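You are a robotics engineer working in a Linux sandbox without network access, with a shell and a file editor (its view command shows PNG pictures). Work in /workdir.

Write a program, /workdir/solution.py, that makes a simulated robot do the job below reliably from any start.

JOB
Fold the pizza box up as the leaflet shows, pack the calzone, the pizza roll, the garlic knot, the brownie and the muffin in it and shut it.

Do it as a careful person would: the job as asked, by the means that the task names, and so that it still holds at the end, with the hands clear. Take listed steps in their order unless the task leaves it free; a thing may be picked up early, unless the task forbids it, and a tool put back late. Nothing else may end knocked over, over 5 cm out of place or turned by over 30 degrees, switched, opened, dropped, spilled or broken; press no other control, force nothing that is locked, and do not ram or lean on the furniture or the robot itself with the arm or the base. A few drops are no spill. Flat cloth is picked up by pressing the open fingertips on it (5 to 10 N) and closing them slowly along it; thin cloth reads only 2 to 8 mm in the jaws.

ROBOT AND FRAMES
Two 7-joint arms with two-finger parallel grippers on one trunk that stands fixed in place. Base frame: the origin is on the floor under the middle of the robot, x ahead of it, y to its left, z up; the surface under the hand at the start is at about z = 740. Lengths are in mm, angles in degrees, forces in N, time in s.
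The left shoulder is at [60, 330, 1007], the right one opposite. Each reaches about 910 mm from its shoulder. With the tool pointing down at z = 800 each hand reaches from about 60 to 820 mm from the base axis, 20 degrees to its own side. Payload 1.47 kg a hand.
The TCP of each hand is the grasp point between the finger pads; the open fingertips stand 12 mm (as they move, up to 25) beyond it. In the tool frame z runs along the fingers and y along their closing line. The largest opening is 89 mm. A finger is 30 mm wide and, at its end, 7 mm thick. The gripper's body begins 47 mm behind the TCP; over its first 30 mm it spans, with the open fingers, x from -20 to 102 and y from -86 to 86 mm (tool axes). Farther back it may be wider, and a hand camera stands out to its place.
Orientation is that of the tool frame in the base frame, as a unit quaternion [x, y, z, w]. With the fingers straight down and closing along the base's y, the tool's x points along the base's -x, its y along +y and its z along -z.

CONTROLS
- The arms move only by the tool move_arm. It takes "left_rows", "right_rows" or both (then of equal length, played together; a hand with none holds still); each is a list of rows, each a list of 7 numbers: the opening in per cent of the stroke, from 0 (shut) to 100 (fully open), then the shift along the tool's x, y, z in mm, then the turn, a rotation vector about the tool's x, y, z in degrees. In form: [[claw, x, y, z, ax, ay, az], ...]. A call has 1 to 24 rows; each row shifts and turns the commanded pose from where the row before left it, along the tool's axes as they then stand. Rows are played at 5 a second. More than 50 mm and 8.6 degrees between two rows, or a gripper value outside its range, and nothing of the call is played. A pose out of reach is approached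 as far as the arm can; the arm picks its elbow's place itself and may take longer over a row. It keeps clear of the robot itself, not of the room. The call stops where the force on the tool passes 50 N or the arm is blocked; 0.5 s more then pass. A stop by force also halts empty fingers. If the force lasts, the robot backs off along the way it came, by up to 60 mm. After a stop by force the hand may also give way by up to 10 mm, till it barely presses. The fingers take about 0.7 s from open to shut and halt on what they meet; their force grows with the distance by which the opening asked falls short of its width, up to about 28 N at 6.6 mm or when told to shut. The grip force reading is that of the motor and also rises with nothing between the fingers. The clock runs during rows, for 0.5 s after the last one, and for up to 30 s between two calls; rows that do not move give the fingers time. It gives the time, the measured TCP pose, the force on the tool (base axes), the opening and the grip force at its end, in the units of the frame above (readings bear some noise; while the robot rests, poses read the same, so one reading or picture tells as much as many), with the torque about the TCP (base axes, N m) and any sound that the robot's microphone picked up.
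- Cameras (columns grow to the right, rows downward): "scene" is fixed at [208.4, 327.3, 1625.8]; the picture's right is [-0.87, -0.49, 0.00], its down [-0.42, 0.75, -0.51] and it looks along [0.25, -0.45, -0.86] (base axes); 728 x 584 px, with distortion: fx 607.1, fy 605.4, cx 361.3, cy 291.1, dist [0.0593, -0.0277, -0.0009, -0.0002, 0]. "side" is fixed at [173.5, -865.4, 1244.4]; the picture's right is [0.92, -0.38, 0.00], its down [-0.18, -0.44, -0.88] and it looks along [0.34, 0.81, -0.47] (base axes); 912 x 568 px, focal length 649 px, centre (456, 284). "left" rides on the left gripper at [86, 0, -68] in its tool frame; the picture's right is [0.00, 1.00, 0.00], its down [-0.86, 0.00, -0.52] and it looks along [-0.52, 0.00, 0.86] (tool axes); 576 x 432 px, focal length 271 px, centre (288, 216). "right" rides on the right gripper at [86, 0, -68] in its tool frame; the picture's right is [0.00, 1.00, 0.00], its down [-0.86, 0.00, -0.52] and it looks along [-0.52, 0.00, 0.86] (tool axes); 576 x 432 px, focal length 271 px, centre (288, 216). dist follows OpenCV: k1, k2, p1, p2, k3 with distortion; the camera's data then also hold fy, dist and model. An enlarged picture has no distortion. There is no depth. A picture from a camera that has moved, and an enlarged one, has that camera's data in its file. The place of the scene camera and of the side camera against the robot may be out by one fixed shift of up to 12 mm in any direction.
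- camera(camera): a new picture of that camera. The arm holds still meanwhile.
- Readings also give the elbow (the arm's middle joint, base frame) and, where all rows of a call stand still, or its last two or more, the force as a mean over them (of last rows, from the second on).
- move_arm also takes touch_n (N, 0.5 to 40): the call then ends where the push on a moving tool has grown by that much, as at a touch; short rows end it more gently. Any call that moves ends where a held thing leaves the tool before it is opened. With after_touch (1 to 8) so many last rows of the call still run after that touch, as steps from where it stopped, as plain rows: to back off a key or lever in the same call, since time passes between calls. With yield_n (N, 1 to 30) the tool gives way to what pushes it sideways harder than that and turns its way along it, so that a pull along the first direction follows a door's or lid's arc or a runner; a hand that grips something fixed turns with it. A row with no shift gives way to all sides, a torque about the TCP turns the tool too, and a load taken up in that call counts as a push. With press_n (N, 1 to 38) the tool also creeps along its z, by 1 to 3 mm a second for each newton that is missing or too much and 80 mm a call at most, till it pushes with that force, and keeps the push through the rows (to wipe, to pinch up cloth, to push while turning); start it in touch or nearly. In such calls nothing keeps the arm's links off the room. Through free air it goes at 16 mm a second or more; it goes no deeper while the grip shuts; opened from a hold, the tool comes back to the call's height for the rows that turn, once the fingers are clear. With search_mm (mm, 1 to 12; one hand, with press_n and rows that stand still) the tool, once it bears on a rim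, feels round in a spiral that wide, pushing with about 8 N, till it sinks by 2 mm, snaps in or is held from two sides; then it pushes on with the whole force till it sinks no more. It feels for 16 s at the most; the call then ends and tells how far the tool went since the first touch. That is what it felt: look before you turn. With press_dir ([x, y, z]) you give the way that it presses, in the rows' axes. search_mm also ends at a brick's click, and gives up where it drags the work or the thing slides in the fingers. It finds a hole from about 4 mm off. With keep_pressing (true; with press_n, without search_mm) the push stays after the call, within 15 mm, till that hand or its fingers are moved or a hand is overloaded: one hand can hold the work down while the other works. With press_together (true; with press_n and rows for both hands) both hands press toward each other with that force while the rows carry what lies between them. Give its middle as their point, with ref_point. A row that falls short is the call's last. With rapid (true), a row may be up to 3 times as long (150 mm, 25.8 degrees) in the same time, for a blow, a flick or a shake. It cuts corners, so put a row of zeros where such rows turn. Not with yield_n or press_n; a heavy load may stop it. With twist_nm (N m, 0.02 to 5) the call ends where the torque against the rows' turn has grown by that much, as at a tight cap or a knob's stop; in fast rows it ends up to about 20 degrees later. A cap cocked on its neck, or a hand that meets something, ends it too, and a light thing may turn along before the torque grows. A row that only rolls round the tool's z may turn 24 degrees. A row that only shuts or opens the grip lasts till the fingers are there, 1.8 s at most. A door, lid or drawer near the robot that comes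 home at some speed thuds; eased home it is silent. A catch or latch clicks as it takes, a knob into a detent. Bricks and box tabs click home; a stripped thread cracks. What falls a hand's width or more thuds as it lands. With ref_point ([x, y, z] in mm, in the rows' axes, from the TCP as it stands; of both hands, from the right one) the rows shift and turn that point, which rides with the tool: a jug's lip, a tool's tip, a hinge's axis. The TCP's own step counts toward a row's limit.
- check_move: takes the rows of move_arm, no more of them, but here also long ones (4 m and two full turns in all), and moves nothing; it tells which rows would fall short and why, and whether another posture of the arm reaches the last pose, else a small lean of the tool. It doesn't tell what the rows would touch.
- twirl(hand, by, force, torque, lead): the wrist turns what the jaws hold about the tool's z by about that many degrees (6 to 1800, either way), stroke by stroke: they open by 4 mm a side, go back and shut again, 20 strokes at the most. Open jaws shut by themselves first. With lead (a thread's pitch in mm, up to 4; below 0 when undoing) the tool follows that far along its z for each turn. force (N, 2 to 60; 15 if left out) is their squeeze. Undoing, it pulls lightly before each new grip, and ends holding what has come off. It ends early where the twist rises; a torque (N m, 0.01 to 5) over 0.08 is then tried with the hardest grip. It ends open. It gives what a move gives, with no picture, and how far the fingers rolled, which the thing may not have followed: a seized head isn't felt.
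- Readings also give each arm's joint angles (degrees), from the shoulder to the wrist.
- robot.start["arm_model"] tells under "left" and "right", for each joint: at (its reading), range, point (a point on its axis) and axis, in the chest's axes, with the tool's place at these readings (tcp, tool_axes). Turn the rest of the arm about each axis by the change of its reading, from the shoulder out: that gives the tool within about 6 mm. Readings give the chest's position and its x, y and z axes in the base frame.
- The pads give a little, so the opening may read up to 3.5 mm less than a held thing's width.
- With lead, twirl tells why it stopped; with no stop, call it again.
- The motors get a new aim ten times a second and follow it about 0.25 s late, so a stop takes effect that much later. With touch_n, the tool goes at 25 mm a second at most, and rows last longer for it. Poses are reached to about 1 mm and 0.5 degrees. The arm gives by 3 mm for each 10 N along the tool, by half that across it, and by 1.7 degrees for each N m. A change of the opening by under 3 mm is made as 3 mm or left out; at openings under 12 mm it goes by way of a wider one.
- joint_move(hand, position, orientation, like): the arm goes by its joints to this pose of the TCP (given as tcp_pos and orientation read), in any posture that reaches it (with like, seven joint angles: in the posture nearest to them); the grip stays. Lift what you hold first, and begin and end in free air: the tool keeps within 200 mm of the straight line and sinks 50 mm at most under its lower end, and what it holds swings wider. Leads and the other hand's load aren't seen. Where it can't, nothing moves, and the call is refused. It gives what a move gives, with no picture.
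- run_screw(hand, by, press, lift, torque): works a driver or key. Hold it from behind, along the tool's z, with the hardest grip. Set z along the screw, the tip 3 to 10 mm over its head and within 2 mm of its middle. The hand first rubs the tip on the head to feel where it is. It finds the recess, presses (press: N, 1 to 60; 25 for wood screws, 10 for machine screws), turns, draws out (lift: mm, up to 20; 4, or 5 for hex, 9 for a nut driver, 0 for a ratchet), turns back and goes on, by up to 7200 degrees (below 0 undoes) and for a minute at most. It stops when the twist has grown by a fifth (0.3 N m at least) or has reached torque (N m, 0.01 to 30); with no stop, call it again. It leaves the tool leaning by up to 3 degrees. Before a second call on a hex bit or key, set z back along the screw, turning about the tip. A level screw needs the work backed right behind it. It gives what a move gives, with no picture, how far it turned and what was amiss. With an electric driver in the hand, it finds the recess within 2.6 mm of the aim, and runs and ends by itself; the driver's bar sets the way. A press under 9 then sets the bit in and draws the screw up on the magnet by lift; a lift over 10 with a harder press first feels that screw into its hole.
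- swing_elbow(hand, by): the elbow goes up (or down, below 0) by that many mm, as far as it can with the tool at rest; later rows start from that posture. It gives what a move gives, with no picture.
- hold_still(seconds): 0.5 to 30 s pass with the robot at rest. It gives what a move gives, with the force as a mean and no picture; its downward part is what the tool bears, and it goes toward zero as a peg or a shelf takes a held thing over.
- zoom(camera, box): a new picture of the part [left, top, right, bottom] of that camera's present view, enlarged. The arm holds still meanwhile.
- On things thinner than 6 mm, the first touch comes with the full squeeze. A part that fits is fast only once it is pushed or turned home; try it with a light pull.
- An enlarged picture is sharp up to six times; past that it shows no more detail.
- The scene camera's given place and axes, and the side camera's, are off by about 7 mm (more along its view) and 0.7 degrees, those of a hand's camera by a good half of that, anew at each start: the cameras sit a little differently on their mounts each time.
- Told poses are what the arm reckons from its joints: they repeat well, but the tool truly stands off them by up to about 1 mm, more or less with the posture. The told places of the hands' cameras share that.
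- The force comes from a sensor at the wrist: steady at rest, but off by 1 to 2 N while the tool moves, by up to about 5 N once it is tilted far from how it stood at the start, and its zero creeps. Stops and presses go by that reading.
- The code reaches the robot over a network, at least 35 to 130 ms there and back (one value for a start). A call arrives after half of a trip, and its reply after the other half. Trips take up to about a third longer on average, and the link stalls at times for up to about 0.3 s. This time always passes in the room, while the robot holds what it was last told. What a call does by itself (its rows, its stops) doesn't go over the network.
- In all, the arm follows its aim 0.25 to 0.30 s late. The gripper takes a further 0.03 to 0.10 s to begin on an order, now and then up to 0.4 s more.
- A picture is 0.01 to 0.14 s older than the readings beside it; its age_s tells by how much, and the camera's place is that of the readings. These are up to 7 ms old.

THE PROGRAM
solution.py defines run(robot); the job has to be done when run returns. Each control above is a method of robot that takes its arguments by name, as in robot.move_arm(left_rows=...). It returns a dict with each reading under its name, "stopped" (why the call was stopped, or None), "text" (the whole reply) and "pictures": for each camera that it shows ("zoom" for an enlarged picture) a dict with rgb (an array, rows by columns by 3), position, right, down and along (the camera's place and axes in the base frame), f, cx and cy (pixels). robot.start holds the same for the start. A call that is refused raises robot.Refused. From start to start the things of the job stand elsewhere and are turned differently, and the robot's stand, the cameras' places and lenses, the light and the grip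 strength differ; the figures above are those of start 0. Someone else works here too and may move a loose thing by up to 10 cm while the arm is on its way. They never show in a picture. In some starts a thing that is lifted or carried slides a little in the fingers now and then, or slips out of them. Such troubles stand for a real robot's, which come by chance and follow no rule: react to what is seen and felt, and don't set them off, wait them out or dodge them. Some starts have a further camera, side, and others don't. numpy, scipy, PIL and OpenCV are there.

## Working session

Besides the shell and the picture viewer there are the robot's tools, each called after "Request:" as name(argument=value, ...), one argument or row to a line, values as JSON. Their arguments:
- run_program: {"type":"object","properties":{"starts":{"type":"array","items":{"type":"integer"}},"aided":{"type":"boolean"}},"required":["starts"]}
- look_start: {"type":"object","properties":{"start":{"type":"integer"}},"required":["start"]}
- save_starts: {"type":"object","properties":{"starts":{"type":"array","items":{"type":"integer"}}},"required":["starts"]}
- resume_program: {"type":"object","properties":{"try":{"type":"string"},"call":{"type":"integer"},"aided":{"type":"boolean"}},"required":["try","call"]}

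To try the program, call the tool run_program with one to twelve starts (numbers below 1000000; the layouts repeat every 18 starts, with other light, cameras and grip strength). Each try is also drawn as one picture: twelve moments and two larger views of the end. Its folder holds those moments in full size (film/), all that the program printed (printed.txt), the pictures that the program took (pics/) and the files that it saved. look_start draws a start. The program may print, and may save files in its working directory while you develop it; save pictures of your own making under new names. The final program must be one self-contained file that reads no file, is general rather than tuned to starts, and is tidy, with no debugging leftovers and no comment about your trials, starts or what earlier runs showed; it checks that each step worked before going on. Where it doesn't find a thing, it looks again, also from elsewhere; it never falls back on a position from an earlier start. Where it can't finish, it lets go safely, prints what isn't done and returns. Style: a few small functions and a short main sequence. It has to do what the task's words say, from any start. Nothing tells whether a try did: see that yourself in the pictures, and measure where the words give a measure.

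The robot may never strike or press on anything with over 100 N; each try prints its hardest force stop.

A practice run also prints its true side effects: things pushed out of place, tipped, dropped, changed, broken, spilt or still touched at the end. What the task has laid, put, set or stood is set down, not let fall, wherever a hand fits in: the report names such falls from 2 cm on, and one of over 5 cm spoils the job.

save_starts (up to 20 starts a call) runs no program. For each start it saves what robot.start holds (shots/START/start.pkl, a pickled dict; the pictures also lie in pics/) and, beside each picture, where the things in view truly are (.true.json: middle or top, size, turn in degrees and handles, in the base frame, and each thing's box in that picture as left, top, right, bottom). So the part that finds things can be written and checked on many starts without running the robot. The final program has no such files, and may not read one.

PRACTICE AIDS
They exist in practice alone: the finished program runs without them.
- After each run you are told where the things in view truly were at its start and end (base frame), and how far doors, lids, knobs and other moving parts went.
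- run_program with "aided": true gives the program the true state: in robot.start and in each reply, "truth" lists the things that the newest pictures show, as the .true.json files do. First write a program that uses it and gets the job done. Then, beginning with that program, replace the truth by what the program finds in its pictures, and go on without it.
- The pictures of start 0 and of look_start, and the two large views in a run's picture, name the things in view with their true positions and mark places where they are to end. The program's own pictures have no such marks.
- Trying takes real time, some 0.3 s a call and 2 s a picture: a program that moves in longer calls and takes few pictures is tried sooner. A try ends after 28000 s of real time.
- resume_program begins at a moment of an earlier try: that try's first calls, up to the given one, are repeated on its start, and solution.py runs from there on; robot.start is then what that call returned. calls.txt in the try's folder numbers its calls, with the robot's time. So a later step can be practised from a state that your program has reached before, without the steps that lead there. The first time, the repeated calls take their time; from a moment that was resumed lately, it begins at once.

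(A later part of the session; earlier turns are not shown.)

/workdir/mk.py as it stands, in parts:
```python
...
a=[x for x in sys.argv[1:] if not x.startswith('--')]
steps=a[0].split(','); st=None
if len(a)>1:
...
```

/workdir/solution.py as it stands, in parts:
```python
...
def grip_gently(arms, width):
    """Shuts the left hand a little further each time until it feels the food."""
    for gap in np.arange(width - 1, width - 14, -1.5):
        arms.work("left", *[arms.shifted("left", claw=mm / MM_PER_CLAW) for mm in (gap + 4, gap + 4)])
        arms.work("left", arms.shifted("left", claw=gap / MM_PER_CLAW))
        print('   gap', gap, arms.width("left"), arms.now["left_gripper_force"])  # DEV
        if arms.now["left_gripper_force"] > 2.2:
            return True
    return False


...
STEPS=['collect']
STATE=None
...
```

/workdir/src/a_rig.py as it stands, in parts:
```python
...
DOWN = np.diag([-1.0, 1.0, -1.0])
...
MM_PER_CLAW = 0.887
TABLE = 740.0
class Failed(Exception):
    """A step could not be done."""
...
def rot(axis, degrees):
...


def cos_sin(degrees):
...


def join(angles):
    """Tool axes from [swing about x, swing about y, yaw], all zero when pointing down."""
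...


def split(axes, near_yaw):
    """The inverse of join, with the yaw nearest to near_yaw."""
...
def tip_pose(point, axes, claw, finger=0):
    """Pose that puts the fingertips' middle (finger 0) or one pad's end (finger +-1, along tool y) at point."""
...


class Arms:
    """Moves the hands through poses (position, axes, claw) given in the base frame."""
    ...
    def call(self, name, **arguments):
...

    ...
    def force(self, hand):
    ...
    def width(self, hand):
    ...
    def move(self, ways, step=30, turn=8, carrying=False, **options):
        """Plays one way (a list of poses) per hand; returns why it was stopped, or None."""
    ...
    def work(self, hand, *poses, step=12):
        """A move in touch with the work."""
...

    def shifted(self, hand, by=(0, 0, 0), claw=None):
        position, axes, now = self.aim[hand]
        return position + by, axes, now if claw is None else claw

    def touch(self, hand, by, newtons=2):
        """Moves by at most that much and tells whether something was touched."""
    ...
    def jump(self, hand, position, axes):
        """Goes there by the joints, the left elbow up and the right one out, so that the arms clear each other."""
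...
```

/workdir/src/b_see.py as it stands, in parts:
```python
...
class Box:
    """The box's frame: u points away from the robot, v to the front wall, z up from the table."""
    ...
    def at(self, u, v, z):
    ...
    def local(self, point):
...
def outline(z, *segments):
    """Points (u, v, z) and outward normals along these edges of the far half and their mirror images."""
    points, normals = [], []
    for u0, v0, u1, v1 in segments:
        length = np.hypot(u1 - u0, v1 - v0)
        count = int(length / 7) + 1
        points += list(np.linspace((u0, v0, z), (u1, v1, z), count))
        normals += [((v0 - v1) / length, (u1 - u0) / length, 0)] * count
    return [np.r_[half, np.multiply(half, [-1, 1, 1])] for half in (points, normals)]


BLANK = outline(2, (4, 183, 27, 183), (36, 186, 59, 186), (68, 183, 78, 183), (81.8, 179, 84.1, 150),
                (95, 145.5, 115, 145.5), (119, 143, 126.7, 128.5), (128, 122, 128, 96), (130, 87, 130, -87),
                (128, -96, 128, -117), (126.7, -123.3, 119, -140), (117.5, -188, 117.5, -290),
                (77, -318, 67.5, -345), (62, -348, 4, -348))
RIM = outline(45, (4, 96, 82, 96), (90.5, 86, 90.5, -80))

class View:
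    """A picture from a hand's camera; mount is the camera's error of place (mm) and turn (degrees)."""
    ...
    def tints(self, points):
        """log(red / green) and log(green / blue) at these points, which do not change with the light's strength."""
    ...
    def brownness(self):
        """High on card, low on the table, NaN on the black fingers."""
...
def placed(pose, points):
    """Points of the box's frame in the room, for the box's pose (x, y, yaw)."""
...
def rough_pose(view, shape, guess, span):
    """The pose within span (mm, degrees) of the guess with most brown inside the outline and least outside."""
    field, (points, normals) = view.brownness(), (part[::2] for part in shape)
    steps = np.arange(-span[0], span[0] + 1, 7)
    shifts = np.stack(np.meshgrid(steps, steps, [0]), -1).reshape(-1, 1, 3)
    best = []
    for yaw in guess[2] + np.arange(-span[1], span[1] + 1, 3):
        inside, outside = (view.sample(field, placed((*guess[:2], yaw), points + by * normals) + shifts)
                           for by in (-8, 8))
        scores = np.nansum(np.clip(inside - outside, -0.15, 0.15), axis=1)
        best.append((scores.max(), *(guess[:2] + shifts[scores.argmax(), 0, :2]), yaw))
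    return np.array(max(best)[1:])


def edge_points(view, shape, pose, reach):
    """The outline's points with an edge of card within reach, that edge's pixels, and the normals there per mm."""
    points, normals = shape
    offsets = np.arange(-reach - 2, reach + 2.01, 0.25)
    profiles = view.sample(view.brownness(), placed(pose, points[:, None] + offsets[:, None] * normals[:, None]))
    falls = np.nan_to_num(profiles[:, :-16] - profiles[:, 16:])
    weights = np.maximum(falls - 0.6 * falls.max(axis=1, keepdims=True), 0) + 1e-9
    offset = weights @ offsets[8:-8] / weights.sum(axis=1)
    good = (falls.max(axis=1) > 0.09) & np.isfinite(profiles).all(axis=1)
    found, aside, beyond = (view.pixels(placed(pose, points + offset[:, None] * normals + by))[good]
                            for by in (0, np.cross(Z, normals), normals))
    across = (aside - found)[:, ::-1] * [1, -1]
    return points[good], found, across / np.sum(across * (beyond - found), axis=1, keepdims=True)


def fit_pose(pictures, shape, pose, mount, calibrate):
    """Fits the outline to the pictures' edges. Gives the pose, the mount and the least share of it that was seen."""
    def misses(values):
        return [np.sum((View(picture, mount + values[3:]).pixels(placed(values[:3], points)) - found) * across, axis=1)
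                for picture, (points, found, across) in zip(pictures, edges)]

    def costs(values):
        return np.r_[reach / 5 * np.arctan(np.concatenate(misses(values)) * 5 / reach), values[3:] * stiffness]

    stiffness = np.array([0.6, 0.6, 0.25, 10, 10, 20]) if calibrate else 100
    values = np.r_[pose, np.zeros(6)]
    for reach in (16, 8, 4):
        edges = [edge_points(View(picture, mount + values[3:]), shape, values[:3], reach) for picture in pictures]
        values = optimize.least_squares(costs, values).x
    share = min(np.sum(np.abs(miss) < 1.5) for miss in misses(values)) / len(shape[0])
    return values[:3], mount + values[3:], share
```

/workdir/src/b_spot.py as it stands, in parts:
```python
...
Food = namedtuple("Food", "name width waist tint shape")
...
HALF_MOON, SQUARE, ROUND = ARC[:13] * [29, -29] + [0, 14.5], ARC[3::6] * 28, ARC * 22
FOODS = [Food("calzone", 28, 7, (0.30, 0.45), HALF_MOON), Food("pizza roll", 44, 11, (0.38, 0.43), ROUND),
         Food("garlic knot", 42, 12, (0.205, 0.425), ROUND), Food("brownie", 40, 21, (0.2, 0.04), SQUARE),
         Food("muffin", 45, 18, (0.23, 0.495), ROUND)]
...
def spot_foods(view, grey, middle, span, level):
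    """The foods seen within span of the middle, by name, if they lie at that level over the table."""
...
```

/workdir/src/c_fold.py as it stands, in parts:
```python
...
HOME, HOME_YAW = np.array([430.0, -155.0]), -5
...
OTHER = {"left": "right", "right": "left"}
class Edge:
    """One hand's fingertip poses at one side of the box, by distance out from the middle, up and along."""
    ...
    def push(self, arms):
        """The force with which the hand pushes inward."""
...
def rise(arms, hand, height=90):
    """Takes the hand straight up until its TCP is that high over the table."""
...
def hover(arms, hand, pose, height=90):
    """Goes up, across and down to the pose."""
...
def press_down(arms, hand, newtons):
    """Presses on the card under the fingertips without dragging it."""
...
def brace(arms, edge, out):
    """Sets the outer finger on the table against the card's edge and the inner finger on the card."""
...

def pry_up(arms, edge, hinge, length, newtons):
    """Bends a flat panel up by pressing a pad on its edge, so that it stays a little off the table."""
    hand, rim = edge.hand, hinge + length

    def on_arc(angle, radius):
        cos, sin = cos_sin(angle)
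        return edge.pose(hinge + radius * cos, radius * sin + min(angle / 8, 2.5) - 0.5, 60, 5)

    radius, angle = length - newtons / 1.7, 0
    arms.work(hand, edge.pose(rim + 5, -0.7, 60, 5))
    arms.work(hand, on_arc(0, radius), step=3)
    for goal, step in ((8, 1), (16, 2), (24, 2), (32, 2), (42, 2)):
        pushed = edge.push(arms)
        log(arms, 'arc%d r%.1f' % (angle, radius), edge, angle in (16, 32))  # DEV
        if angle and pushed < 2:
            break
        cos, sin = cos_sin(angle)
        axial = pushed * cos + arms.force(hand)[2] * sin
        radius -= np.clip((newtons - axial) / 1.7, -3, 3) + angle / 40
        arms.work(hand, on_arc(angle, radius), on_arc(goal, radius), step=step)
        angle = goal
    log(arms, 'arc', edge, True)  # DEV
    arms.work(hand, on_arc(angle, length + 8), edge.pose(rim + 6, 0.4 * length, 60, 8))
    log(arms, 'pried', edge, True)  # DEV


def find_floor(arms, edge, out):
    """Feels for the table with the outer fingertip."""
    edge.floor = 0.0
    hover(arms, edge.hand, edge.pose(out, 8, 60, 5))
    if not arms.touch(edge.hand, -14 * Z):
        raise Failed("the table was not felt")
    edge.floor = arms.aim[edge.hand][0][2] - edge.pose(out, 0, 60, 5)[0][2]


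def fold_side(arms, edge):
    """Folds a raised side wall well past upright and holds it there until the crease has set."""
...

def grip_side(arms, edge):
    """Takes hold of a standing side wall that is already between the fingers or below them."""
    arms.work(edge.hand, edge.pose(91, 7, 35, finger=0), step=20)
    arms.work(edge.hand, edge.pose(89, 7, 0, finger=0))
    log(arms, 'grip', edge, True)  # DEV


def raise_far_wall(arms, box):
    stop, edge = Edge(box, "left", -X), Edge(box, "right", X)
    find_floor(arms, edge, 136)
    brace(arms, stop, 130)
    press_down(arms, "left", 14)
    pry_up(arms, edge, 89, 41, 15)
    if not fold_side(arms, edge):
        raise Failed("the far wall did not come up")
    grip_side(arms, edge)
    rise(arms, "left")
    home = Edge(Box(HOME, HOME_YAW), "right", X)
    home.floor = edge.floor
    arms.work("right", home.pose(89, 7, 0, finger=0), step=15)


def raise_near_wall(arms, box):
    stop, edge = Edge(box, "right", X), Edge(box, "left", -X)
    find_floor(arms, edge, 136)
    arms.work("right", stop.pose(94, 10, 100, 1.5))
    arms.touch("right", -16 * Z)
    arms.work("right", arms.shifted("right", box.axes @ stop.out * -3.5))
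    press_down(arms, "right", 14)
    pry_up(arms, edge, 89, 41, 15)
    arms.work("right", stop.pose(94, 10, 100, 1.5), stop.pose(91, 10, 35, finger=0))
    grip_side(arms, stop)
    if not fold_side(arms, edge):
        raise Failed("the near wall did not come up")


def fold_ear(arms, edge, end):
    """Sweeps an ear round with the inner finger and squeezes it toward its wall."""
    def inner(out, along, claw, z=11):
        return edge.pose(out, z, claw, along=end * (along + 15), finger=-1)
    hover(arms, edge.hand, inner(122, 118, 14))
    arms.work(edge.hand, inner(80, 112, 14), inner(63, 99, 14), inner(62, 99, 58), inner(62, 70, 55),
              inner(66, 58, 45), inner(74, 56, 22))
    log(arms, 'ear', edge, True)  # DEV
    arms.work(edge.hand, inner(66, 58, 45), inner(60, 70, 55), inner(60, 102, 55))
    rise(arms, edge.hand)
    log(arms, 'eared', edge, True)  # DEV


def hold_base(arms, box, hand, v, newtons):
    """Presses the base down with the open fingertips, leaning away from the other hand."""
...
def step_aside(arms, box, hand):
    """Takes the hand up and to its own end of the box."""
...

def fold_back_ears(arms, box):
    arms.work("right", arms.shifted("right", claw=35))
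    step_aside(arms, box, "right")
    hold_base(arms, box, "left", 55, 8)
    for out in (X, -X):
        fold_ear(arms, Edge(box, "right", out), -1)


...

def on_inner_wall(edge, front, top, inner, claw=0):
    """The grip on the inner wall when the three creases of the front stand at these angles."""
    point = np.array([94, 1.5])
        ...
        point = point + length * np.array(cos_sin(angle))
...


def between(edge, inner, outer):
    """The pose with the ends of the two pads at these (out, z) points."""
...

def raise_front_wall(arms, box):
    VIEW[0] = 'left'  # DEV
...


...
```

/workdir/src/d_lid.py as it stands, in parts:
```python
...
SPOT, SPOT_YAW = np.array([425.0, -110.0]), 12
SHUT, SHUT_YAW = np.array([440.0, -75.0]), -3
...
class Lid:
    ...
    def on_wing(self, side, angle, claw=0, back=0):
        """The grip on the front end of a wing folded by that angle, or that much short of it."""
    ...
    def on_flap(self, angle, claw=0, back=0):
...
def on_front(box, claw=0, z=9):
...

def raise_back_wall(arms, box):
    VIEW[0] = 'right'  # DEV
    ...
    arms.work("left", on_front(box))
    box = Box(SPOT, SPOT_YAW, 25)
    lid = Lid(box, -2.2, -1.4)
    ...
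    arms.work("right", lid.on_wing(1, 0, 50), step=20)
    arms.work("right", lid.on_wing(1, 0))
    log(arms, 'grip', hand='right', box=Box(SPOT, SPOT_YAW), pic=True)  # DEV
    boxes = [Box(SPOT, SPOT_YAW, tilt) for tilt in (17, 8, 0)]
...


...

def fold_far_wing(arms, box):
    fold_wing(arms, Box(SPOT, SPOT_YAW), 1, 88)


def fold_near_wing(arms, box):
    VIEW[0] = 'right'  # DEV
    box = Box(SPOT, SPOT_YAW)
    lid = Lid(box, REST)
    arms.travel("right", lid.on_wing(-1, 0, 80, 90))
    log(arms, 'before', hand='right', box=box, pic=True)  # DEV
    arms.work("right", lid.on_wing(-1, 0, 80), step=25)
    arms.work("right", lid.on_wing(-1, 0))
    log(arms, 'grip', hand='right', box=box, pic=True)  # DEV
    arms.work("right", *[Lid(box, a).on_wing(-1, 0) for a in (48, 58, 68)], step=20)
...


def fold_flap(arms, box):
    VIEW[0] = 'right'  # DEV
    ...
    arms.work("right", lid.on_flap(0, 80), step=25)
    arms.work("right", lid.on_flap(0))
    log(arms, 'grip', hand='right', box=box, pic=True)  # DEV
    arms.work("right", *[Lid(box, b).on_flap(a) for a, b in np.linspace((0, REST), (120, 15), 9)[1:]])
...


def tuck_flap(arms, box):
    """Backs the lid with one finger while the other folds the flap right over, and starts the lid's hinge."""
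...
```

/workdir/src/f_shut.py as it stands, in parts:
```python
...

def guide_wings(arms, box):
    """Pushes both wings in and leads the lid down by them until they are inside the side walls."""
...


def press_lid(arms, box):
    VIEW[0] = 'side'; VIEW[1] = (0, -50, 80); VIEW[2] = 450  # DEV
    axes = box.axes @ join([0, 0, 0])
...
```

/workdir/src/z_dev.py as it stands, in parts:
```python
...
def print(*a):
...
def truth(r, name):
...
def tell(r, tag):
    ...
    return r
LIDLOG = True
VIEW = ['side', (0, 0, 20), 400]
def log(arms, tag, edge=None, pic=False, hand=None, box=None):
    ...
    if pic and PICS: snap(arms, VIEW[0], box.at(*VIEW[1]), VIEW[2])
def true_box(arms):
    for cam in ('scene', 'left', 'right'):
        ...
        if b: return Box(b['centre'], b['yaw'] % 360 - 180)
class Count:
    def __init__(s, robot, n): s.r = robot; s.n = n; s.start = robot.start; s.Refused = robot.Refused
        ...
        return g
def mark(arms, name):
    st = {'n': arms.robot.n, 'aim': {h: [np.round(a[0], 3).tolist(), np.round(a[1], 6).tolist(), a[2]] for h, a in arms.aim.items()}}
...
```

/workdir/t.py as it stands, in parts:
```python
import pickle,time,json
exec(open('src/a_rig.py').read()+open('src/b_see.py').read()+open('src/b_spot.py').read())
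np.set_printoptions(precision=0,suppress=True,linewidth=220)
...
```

```bash
cd /workdir; rm src/y_exp.py; cp -r src src_048; python3 - <<'E'
import re
# ---------- seeing
s=open('src/b_see.py').read()
s=s.replace('''    """Points (u, v, z) and outward normals along these edges of the far half and their mirror images."""
    points, normals = [], []
    for u0, v0, u1, v1 in segments:
        length = np.hypot(u1 - u0, v1 - v0)
        count = int(length / 7) + 1
        points += list(np.linspace((u0, v0, z), (u1, v1, z), count))
        normals += [((v0 - v1) / length, (u1 - u0) / length, 0)] * count
    return [np.r_[half, np.multiply(half, [-1, 1, 1])] for half in (points, normals)]
''','''    """Pairs of a point (u, v, z) and its outward normal along these edges of the far half and their mirror images."""
    half = []
    for u0, v0, u1, v1 in segments:
        length = np.hypot(u1 - u0, v1 - v0)
        normal = (v0 - v1) / length, (u1 - u0) / length, 0
        half += [(point, normal) for point in np.linspace((u0, v0, z), (u1, v1, z), int(length / 7) + 1)]
    return np.r_[half, np.multiply(half, [-1, 1, 1])]
''')
s=s.replace('''RIM = outline(''','''NEAR_HALF = BLANK[BLANK[:, 0, 0] < 89]
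RIM = outline(''')
s=s.replace("field, (points, normals) = view.brownness(), (part[::2] for part in shape)","field, (points, normals) = view.brownness(), shape[::2].swapaxes(0, 1)")
s=s.replace("    points, normals = shape\n","    points, normals = shape.swapaxes(0, 1)\n").replace("len(shape[0])","len(shape)")
open('src/b_see.py','w').write(s)
s=open('src/b_spot.py').read()
s=s.replace('Food("brownie", 40, 21,','Food("brownie", 40, 18,')
s+='''

class Eye:
    """The left hand's camera and what it has found out: its own errors and where the box is."""

    def __init__(self, arms):
        self.arms, self.mount, self.grey, self.box = arms, np.zeros(6), np.zeros(2), None

    def view(self):
        return View(self.arms.call("camera", camera="left")["pictures"]["left"], self.mount)

    @staticmethod
    def stand(point, yaw, tilt=31):
        """The hand's pose with the camera at that point; at a tilt of 31 degrees it looks straight down."""
        axes = rot(Z, yaw) @ rot(Y, tilt) @ DOWN
        return point - axes @ [86, 0, -68], axes, 100

    def look_from(self, point, yaw, tilt=31):
        hover(self.arms, "left", self.stand(np.array(point, float), yaw, tilt), 100)
        return self.view()

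    def survey(self):
        """Finds the flat blank from three sides, which also shows how the camera sits on its mount."""
        self.arms.jump("left", *self.stand(np.array([360, -60, 1060]), 10, 20)[:2])
        for shift in ([0, 0, 0], [0, 40, 50], [-30, -30, 20]):
            stands = ([360, -60, 1060], 10, 20), ([430, -110, 1090], 180), ([430, -120, 1060], 90)
            views = [self.look_from(np.add(point, shift), *turn) for point, *turn in stands]
            pose = rough_pose(views[1], BLANK, np.array([430, -130, 0]), (160, 45))
            pose, mount, share = fit_pose([view.picture for view in views], BLANK, pose, self.mount, True)
            note(self, 'survey', pose, share, mount)  # DEV
            if share > 0.25:
                self.mount, self.box = mount, Box(pose, pose[2])
                self.grey = np.nanmedian(views[1].tints(placed(pose, BLANK[:, 0] + 20 * BLANK[:, 1])), axis=0)
                return
        raise Failed("the blank was not found")

    def find_box(self, shape, u=0, v=0, yaw=90):
        """Finds the box anew from over its point (u, v); gives the last view."""
        guess = np.r_[self.box.centre[:2], self.box.yaw]
        for aside, height in ((0, 290), (30, 350), (-20, 400)):
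            view = self.look_from(self.box.at(u, v + aside, height), yaw + self.box.yaw)
            pose, _, share = fit_pose([view.picture], shape, rough_pose(view, shape, guess, (112, 15)), self.mount, False)
            note(self, 'find', pose, share)  # DEV
            if share > 0.3:
                self.box = Box(pose, pose[2])
                return view
        raise Failed("the box was not found")

    def sees_card(self, view, *points):
        """For each of these points of the box's frame, whether the view shows card there rather than table."""
        return np.sum(view.tints(np.array([self.box.at(*point) for point in points])) - self.grey, axis=1) > 0.2

    def foods(self, view, middle, span, level=12):
        seen = spot_foods(view, self.grey, middle, span, level)
        note_foods(self, seen)  # DEV
        return seen
'''
open('src/b_spot.py','w').write(s)

# ---------- folding
s=open('src/c_fold.py').read()
a=s.index('def pry_up'); b=s.index('def find_floor')
s=s[:a]+'''def pry_up(arms, edge, hinge, length, height):
    """Lifts a flat panel's edge that high with a pad pressed against it, so that it stays a little off the table."""
    hand, rim, newtons = edge.hand, hinge + length, 14.5
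    aim, outward = np.array([rim - newtons / 1.7, -0.5]), np.array([1, 0])
    arms.work(hand, edge.pose(rim + 5, -0.7, 60, 5))
    arms.work(hand, edge.pose(*aim, 60, 5), step=3)
    for stroke in range(9):
        lifted = aim[1] + arms.pose(hand)[0][2] - arms.aim[hand][0][2]
        log(arms, 'arc %.1f' % lifted, edge)  # DEV
        outward = np.array(cos_sin(np.degrees(np.arcsin(np.clip(lifted / length, 0, 1)))))
        if lifted > height or (stroke and edge.push(arms) < 2):
            break
        lacking = newtons - outward @ [edge.push(arms), arms.force(hand)[2]]
        aim += length / 7 * outward[::-1] * [-1, 1] - np.clip(lacking / 1.7, -3, 3) * outward
        arms.work(hand, edge.pose(*aim, 60, 5), step=2 if stroke else 1)
    arms.work(hand, edge.pose(*([hinge, 0] + (length + 8) * outward), 60, 5), edge.pose(rim + 6, 0.4 * length, 60, 8))
    log(arms, 'pried', edge, True)  # DEV


'''+s[b:]
a=s.index('def grip_side'); b=s.index('def fold_ear')
s=s[:a]+'''def grip_side(arms, edge):
    """Takes hold of a standing side wall that is already between the fingers or below them."""
    arms.work(edge.hand, edge.pose(91, 7, 35, finger=0), step=20)
    arms.pinch(edge.hand, edge.pose(89, 7, 0, finger=0), "the side wall")


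def find_blank(arms, eye):
    arms.jump("right", [330, -450, 1000], join([0, 0, -90]))
    eye.survey()


def raise_far_wall(arms, eye):
    hover(arms, "left", eye.stand(eye.box.at(-90, 20, 290), 90 + eye.box.yaw), 100)
    arms.jump("right", eye.box.at(120, -90, 160), join([0, 0, -90]))
    for _ in range(4):
        box = eye.box
        stop, edge = Edge(box, "left", -X), Edge(box, "right", X)
        find_floor(arms, edge, 137)
        eye.find_box(BLANK, -90, 20)
        if np.linalg.norm(eye.box.at(130, 0, 0) - box.at(130, 0, 0)) > 4:
            continue
        brace(arms, stop, 130)
        press_down(arms, "left", 14)
        pry_up(arms, edge, 89, 41, 22)
        if fold_side(arms, edge):
            return grip_side(arms, edge)
        eye.find_box(NEAR_HALF, -90, 20)
    raise Failed("the far wall did not come up")


def draw_home(arms, eye):
    """Slides the blank by its far wall to where both hands reach all of it."""
    rise(arms, "left")
    home = Box(HOME, HOME_YAW)
    for _ in range(3):
        position, axes, claw = arms.aim["right"]
        arms.work("right", (home.at(*eye.box.local(position)), home.axes @ eye.box.axes.T @ axes, claw), step=15)
        eye.box = home
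        eye.find_box(NEAR_HALF, -90, 20)
        if np.linalg.norm(eye.box.centre - home.centre) < 8:
            return
    raise Failed("the blank did not follow the hand")


def raise_near_wall(arms, eye):
    for _ in range(3):
        stop, edge = Edge(eye.box, "right", X), Edge(eye.box, "left", -X)
        find_floor(arms, edge, 137)
        arms.work("right", stop.pose(94, 10, 100, 1.5))
        arms.touch("right", -16 * Z)
        arms.work("right", arms.shifted("right", eye.box.axes @ stop.out * -3.5))
        press_down(arms, "right", 14)
        pry_up(arms, edge, 89, 41, 22)
        arms.work("right", stop.pose(94, 10, 100, 1.5), stop.pose(91, 10, 35, finger=0))
        grip_side(arms, stop)
        if fold_side(arms, edge):
            return
        eye.find_box(NEAR_HALF, -90, 20)
    raise Failed("the near wall did not come up")


'''+s[b:]
a=s.index('def fold_back_ears'); b=s.index('def on_inner_wall')
s=s[:a]+'''def ears_left(arms, eye, end):
    """The sides at which an ear of that end of the box still sticks out over the table."""
    view = eye.look_from(eye.box.at(0, 70, 290), 90 + eye.box.yaw)
    print('   ears', np.round(view.tints(np.array([eye.box.at(u, 120 * end, 28) for u in (94, -94)])) - eye.grey, 2).tolist())  # DEV
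    return [out for out in (X, -X) if eye.sees_card(view, 94 * out + [0, 120 * end, 28])[0]]


def fold_ears(arms, eye):
    arms.work("right", arms.shifted("right", claw=35))
    for hand, end, hold, newtons in (("right", -1, 55, 8), ("left", 1, -45, 14)):
        sides = [X, -X]
        for _ in range(3):
            step_aside(arms, eye.box, hand)
            hold_base(arms, eye.box, OTHER[hand], hold, newtons)
            for out in sides:
                fold_ear(arms, Edge(eye.box, hand, out), end)
            if hand == "right":
                step_aside(arms, eye.box, hand)
            sides = ears_left(arms, eye, end)
            if not sides:
                break
        else:
            raise Failed("an ear stays out")


'''+s[b:]
a=s.index('def raise_front_wall')
s=s[:a]+'''def raise_front_wall(arms, eye):
    """Gets a finger under the front panel, stands it up and starts the creases at its top."""
    VIEW[0] = 'left'  # DEV
    edge = Edge(eye.box, "left", Y, 180)
    find_floor(arms, edge, 192)
    press_down(arms, "right", 17)
    held = arms.pose("right")[0]
    pry_up(arms, edge, 94, 89, 42)
    edge.box = eye.box = Box(eye.box.centre + arms.pose("right")[0] - held, eye.box.yaw)
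    arms.work("left", edge.pose(190, 0.5, 100, 6), edge.pose(178, 1, 100, 6))
    log(arms, 'under', edge, True)  # DEV
    way = [(176, 8, 95, 8), (171, 20, 85, 12), (157, 42, 70, 12), (135, 58, 60, 12), (100, 64, 50, 12)]
    arms.work("left", *[edge.pose(*p) for p in way], step=5)
    log(arms, 'up', edge, True)  # DEV
    arms.work("left", on_inner_wall(edge, 70, 17, 3, 30))
    arms.pinch("left", on_inner_wall(edge, 70, 17, 3), "the inner wall")
    log(arms, 'grip', edge, True)  # DEV
    arms.work("left", on_inner_wall(edge, 50, 35, 15), on_inner_wall(edge, 15, 55, 28))
    arms.call("hold_still", seconds=3)
    log(arms, 'bent', edge, True)  # DEV
    arms.work("left", on_inner_wall(edge, 30, 35, 10), on_inner_wall(edge, 30, 35, 10, 35))


def roll_front_wall(arms, eye):
    """Backs the front wall with one finger while the other rolls the inner wall down, then presses the tabs home."""
    VIEW[0] = 'left'  # DEV
    edge = Edge(eye.box, "left", Y, 180)
    hover(arms, "left", between(edge, (182, 36), (210, 26)), 115)
    log(arms, 'before', edge, True)  # DEV
    way = [((156, 42), (184, 30)), ((126, 53), (153, 32)), ((104, 58), (128, 28)), ((88, 66), (110, 31)),
           ((76, 69), (99, 32)), ((65, 59), (99, 31)), ((59, 45), (98.5, 29)), ((59, 31), (98, 24)),
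           ((63, 19), (97.5, 17)), ((70, 13), (97, 13)), ((78, 12), (96.5, 12)), ((84, 13), (96, 13))]
    arms.work("left", *[between(edge, *p) for p in way], step=6)
    arms.pinch("left", arms.shifted("left", claw=0), "the front wall", 7, 12)
    log(arms, 'pinch', edge, True)  # DEV
    arms.work("left", arms.shifted("left", -9 * Z), step=3)
    log(arms, 'down', edge, True)  # DEV
    arms.work("left", edge.pose(91, 13, 0, finger=0), edge.pose(91, 13, 30, finger=0))
    hover(arms, "left", edge.pose(87, 52, 0, finger=0), 80)
    arms.work("left", edge.pose(87, 34, 0, finger=0), step=3)
    log(arms, 'seat', edge, True)  # DEV
    rise(arms, "left", 80)
'''
open('src/c_fold.py','w').write(s)

s=open('src/a_rig.py').read()
s=s.replace('''    def shifted(self''','''    def pinch(self, hand, pose, what, least=1.5, most=7):
        """Shuts the hand at that pose and checks by the opening that it holds card."""
        self.work(hand, pose)
        if not least < self.width(hand) < most:
            raise Failed(f"the {hand} hand did not get hold of {what} ({self.width(hand)} mm)")

    def shifted(self''')
open('src/a_rig.py','w').write(s)

s=open('src/d_lid.py').read()
a=s.index('def raise_back_wall'); b=s.index('    box = Box(SPOT, SPOT_YAW, 25)')
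s=s[:a]+'''def take_front_wall(arms, eye):
    hover(arms, "left", on_front(eye.box, 30), 80)
    arms.pinch("left", on_front(eye.box), "the front wall", 7, 12)


def raise_back_wall(arms, eye):
    VIEW[0] = 'right'  # DEV
    step_aside(arms, eye.box, "right")
    eye.find_box(RIM, -20, 10, 180)
    take_front_wall(arms, eye)
    eye.box = Box(SPOT, SPOT_YAW)
'''+s[b:]
s=s.replace('''    arms.work("right", lid.on_wing(1, 0))\n''','''    arms.pinch("right", lid.on_wing(1, 0), "the far wing")\n''')
s=s.replace('''    arms.work("right", lid.on_wing(-1, 0))\n''','''    arms.pinch("right", lid.on_wing(-1, 0), "the near wing")\n''')
s=s.replace('''    arms.work("right", lid.on_flap(0))\n''','''    arms.pinch("right", lid.on_flap(0), "the flap")\n''')
for n in ('fold_far_wing','fold_near_wing','fold_flap','tuck_flap'): s=s.replace('def %s(arms, box)'%n,'def %s(arms, eye)'%n)
s=s.replace('''    box = Box(SPOT, SPOT_YAW)
    hover(arms, "left", on_front(box, 30), 80)
    arms.work("left", on_front(box))
    box = Box(SHUT, SHUT_YAW)
''','''    take_front_wall(arms, eye)
    box = eye.box = Box(SHUT, SHUT_YAW)
''')
open('src/d_lid.py','w').write(s)

s=open('src/f_shut.py').read()
s=s.replace('def guide_wings(arms, box)','def guide_wings(arms, eye)').replace('def press_lid(arms, box):\n','def press_lid(arms, eye):\n    box = eye.box\n')
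open('src/f_shut.py','w').write(s)
E
cat > src/e_food.py <<'E'


# ---------------------------------------------------------------- packing

PLACES = [(0, 0), (-47, -42), (47, -42), (-47, 38), (47, 38), (0, 45), (0, -48), (-50, 0), (50, 0)]


def look_for_food(eye, food):
    """Looks over the board and the table before the box, from one place after another, until the food is seen."""
    for point in ([430, 240, 1040], [430, 120, 1080], [350, 200, 1020], [510, 200, 1020]):
        seen = eye.foods(eye.look_from(point, 90), (440, 150), (190, 190))
        seen = {name: s for name, s in seen.items() if np.abs(eye.box.local([*s.place, TABLE])).max() > 105}
        if food.name in seen and seen[food.name].score > 0.55:
            return seen
    return {}


def look_in_box(eye):
    """The places (u, v) of the foods in the box, by name."""
    seen = eye.foods(eye.find_box(RIM, -20, 10, 180), eye.box.centre[:2], (100, 100), 3)
    places = {name: eye.box.local([*s.place, TABLE])[:2] for name, s in seen.items()}
    return {name: place for name, place in places.items() if np.abs(place).max() < 72}


def grip_axes(food, seen):
    """Tool axes that suit the food's shape and leave the fingers room beside its neighbours."""
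    def room(yaw):
        finger = (food.width / 2 + 14) * np.array(cos_sin(yaw + 90))
        return min([45] + [np.linalg.norm(place + way * finger - other.place)
                           for name, other in seen.items() if name != food.name for way in (1, -1)])

    _, place, yaw = seen[food.name]
    every = 30 if food.shape is ROUND else 90 if food.shape is SQUARE else 180
    yaws = sorted(np.arange((yaw - 90) % every + 90, 270, every), key=lambda y: abs(y - 185))
    return join([0, 0, max(yaws, key=room)])


def grip_gently(arms, width):
    """Shuts the left hand a little further each time until it feels the food."""
    for gap in np.arange(width - 1, width - 14, -1.5):
        arms.work("left", *[arms.shifted("left", claw=(gap + 4) / MM_PER_CLAW)] * 2)
        arms.work("left", arms.shifted("left", claw=gap / MM_PER_CLAW))
        print('   gap', gap, arms.width("left"), arms.now["left_gripper_force"])  # DEV
        if arms.now["left_gripper_force"] > 2.2:
            return True
    return False


def pick(arms, eye, food, seen):
    """Takes hold of the food, looking again from right over it. Tells whether that worked."""
    claw = (food.width + 17) / MM_PER_CLAW
    for _ in range(3):
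        place = seen[food.name].place
        hover(arms, "left", tip_pose([*place, TABLE + 58], grip_axes(food, seen), claw), 85)
        again = eye.foods(eye.view(), place, (120, 120))
        if food.name not in again:
            return False
        seen.update({name: s for name, s in again.items() if name == food.name or s.score > 0.65})
        if np.linalg.norm(seen[food.name].place - place) < 12:
            break
    arms.work("left", tip_pose([*seen[food.name].place, TABLE + 46], grip_axes(food, seen), claw))
    arms.touch("left", -48 * Z, 3)
    print('   floor', arms.aim["left"][0][2] - TABLE, arms.force("left"))  # DEV
    if arms.aim["left"][0][2] > TABLE + 41:
        return False
    arms.work("left", arms.shifted("left", 6 * Z))
    return grip_gently(arms, food.width)


def put(arms, box, food, place):
    """Carries the held food low over the front wall and sets it down there. Tells whether it arrived."""
    claw, axes = arms.aim["left"][2], join([0, 0, box.yaw + 180])
    start = tip_pose([*arms.aim["left"][0][:2], TABLE + 57], *arms.aim["left"][1:])
    way = [start] + [tip_pose(box.at(*p), axes, claw) for p in ((place[0] / 2, 125, 57), (*place, 57), (*place, 16))]
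    stopped = arms.move({"left": way}, 15, carrying=True)
    print('   carried', food.name, stopped, arms.width("left"), arms.now["left_gripper_force"], arms.force("left"))  # DEV
    arrived = not stopped and arms.now["left_gripper_force"] > 0.8
    if arms.now["left_gripper_force"] > 0.8:
        arms.touch("left", Z * (TABLE + 30 - arms.aim["left"][0][2]), 3)
    arms.work("left", arms.shifted("left", claw=(food.width + 6) / MM_PER_CLAW))
    return arrived


def pack(arms, eye):
    arms.work("left", on_front(eye.box, 30))
    packed, seen = look_in_box(eye), {}
    for _ in range(3):
        for food in FOODS:
            for _ in range(4):
                if food.name in packed:
                    break
                seen = seen if food.name in seen else look_for_food(eye, food)
                place = max(PLACES, key=lambda p: min([58] + [np.hypot(*(p - q)) for q in packed.values()]))
                if food.name in seen and pick(arms, eye, food, seen) and put(arms, eye.box, food, place):
                    packed[food.name] = np.array(place)
                    del seen[food.name]
                else:
                    arms.work("left", arms.shifted("left", claw=max(arms.aim["left"][2], (food.width + 6) / MM_PER_CLAW)))
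                    packed, seen = look_in_box(eye), {}
        packed = look_in_box(eye)
        if len(packed) == len(FOODS):
            return
    raise Failed("not in the box: " + ", ".join(food.name for food in FOODS if food.name not in packed))
E
python3 - <<'E'
s=open('/workdir/src/z_dev.py').read()
a=s.index('def true_box'); b=s.index('class Count')
s=s[:a]+'''def note(eye, tag, pose, share, mount=''):
    b = truth(eye.arms.now, 'pizza box')
    print('   ', tag, pose, 'share %.2f' % share, mount, b and ('err', pose - np.r_[b['centre'][:2], b['yaw'] % 360 - 180]))
def note_foods(eye, seen):
    out = []
    for f in FOODS:
        t = truth(eye.arms.now, f.name); s = seen.get(f.name)
        if s: out.append('%s %.2f %s%s' % (f.name[-4:], s.score, np.round(s.place - t['centre'][:2]) if t else ('at', s.place), ' %d' % ((s.yaw - t['yaw'] + 45) % 90 - 45) if t and f.shape is not ROUND else ''))
        elif t: out.append(f.name[-4:] + ' --')
    print('    foods', eye.arms.robot.n, ' | '.join(out))
    with open('foods.jsonl', 'a') as f: f.write(json.dumps({'n': eye.arms.robot.n, 'pos': list(eye.arms.now['pictures']['left']['position']), 'truth': [t for t in eye.arms.now.get('truth', []) if t['name'] in [x.name for x in FOODS] + ['pizza box']]}) + '\\n')
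'''+s[b:]
a=s.index('def mark')
s=s[:a]+'''def mark(arms, eye, name):
    st = {'n': arms.robot.n, 'aim': {h: [np.round(a[0], 3).tolist(), np.round(a[1], 6).tolist(), a[2]] for h, a in arms.aim.items()},
          'mount': list(map(float, eye.mount)), 'grey': list(map(float, eye.grey)), 'box': eye.box and [*map(float, eye.box.centre[:2]), float(eye.box.yaw)]}
    open('state_%s.json' % name, 'w').write(json.dumps(st))
    print('==', name, 'call', arms.robot.n, 't', arms.now['clock'])
def run(robot):
    arms = Arms(Count(robot, STATE['n'] if STATE else 0)); eye = Eye(arms)
    if STATE:
        arms.aim = {h: (np.array(a[0]), Rotation.from_matrix(a[1]).as_matrix(), a[2]) for h, a in STATE['aim'].items()}
        eye.mount, eye.grey, eye.box = np.array(STATE['mount']), np.array(STATE['grey']), STATE['box'] and Box(STATE['box'], STATE['box'][2])
    for name in STEPS:
        mark(arms, eye, name)
        try: globals()[name](arms, eye)
        except Failed as e: print('FAILED', name, e); return
        except Exception:
            import traceback; print('FAILED', name, traceback.format_exc()[-700:]); return
        finally: tell(arms.robot.camera(camera='side' if 'side' in robot.start['pictures'] else 'scene'), 'after')
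    mark(arms, eye, 'end')
'''
s=s.replace("LIDLOG = True","LIDLOG = False")
open('/workdir/src/z_dev.py','w').write(s)
s=open('/workdir/mk.py').read()
s=s.replace("steps=a[0].split(','); st=None","""ALL='find_blank raise_far_wall draw_home raise_near_wall fold_ears raise_front_wall roll_front_wall raise_back_wall fold_far_wing fold_near_wing fold_flap pack tuck_flap guide_wings press_lid'.split()
steps=a[0].split(','); st=None
if '..' in a[0]:
    p,q=a[0].split('..'); steps=ALL[ALL.index(p) if p else 0:ALL.index(q)+1 if q else None]""")
open('/workdir/mk.py','w').write(s)
E
./mk.py .. --nopics; python3 -m pyflakes solution.py 2>/dev/null | head; python3 -c "import solution"; grep -n "'n'" -c solution.py; tail -3 runs/048_start22/calls.txt; head -5 runs/048_start22/calls.txt
```

```text
3
20 29.1 s move_arm
21 29.2 s camera
22 29.4 s camera
1 0.1 s camera
2 4.3 s joint_move
3 9.8 s joint_move
4 10.7 s move_arm
5 10.8 s camera
```

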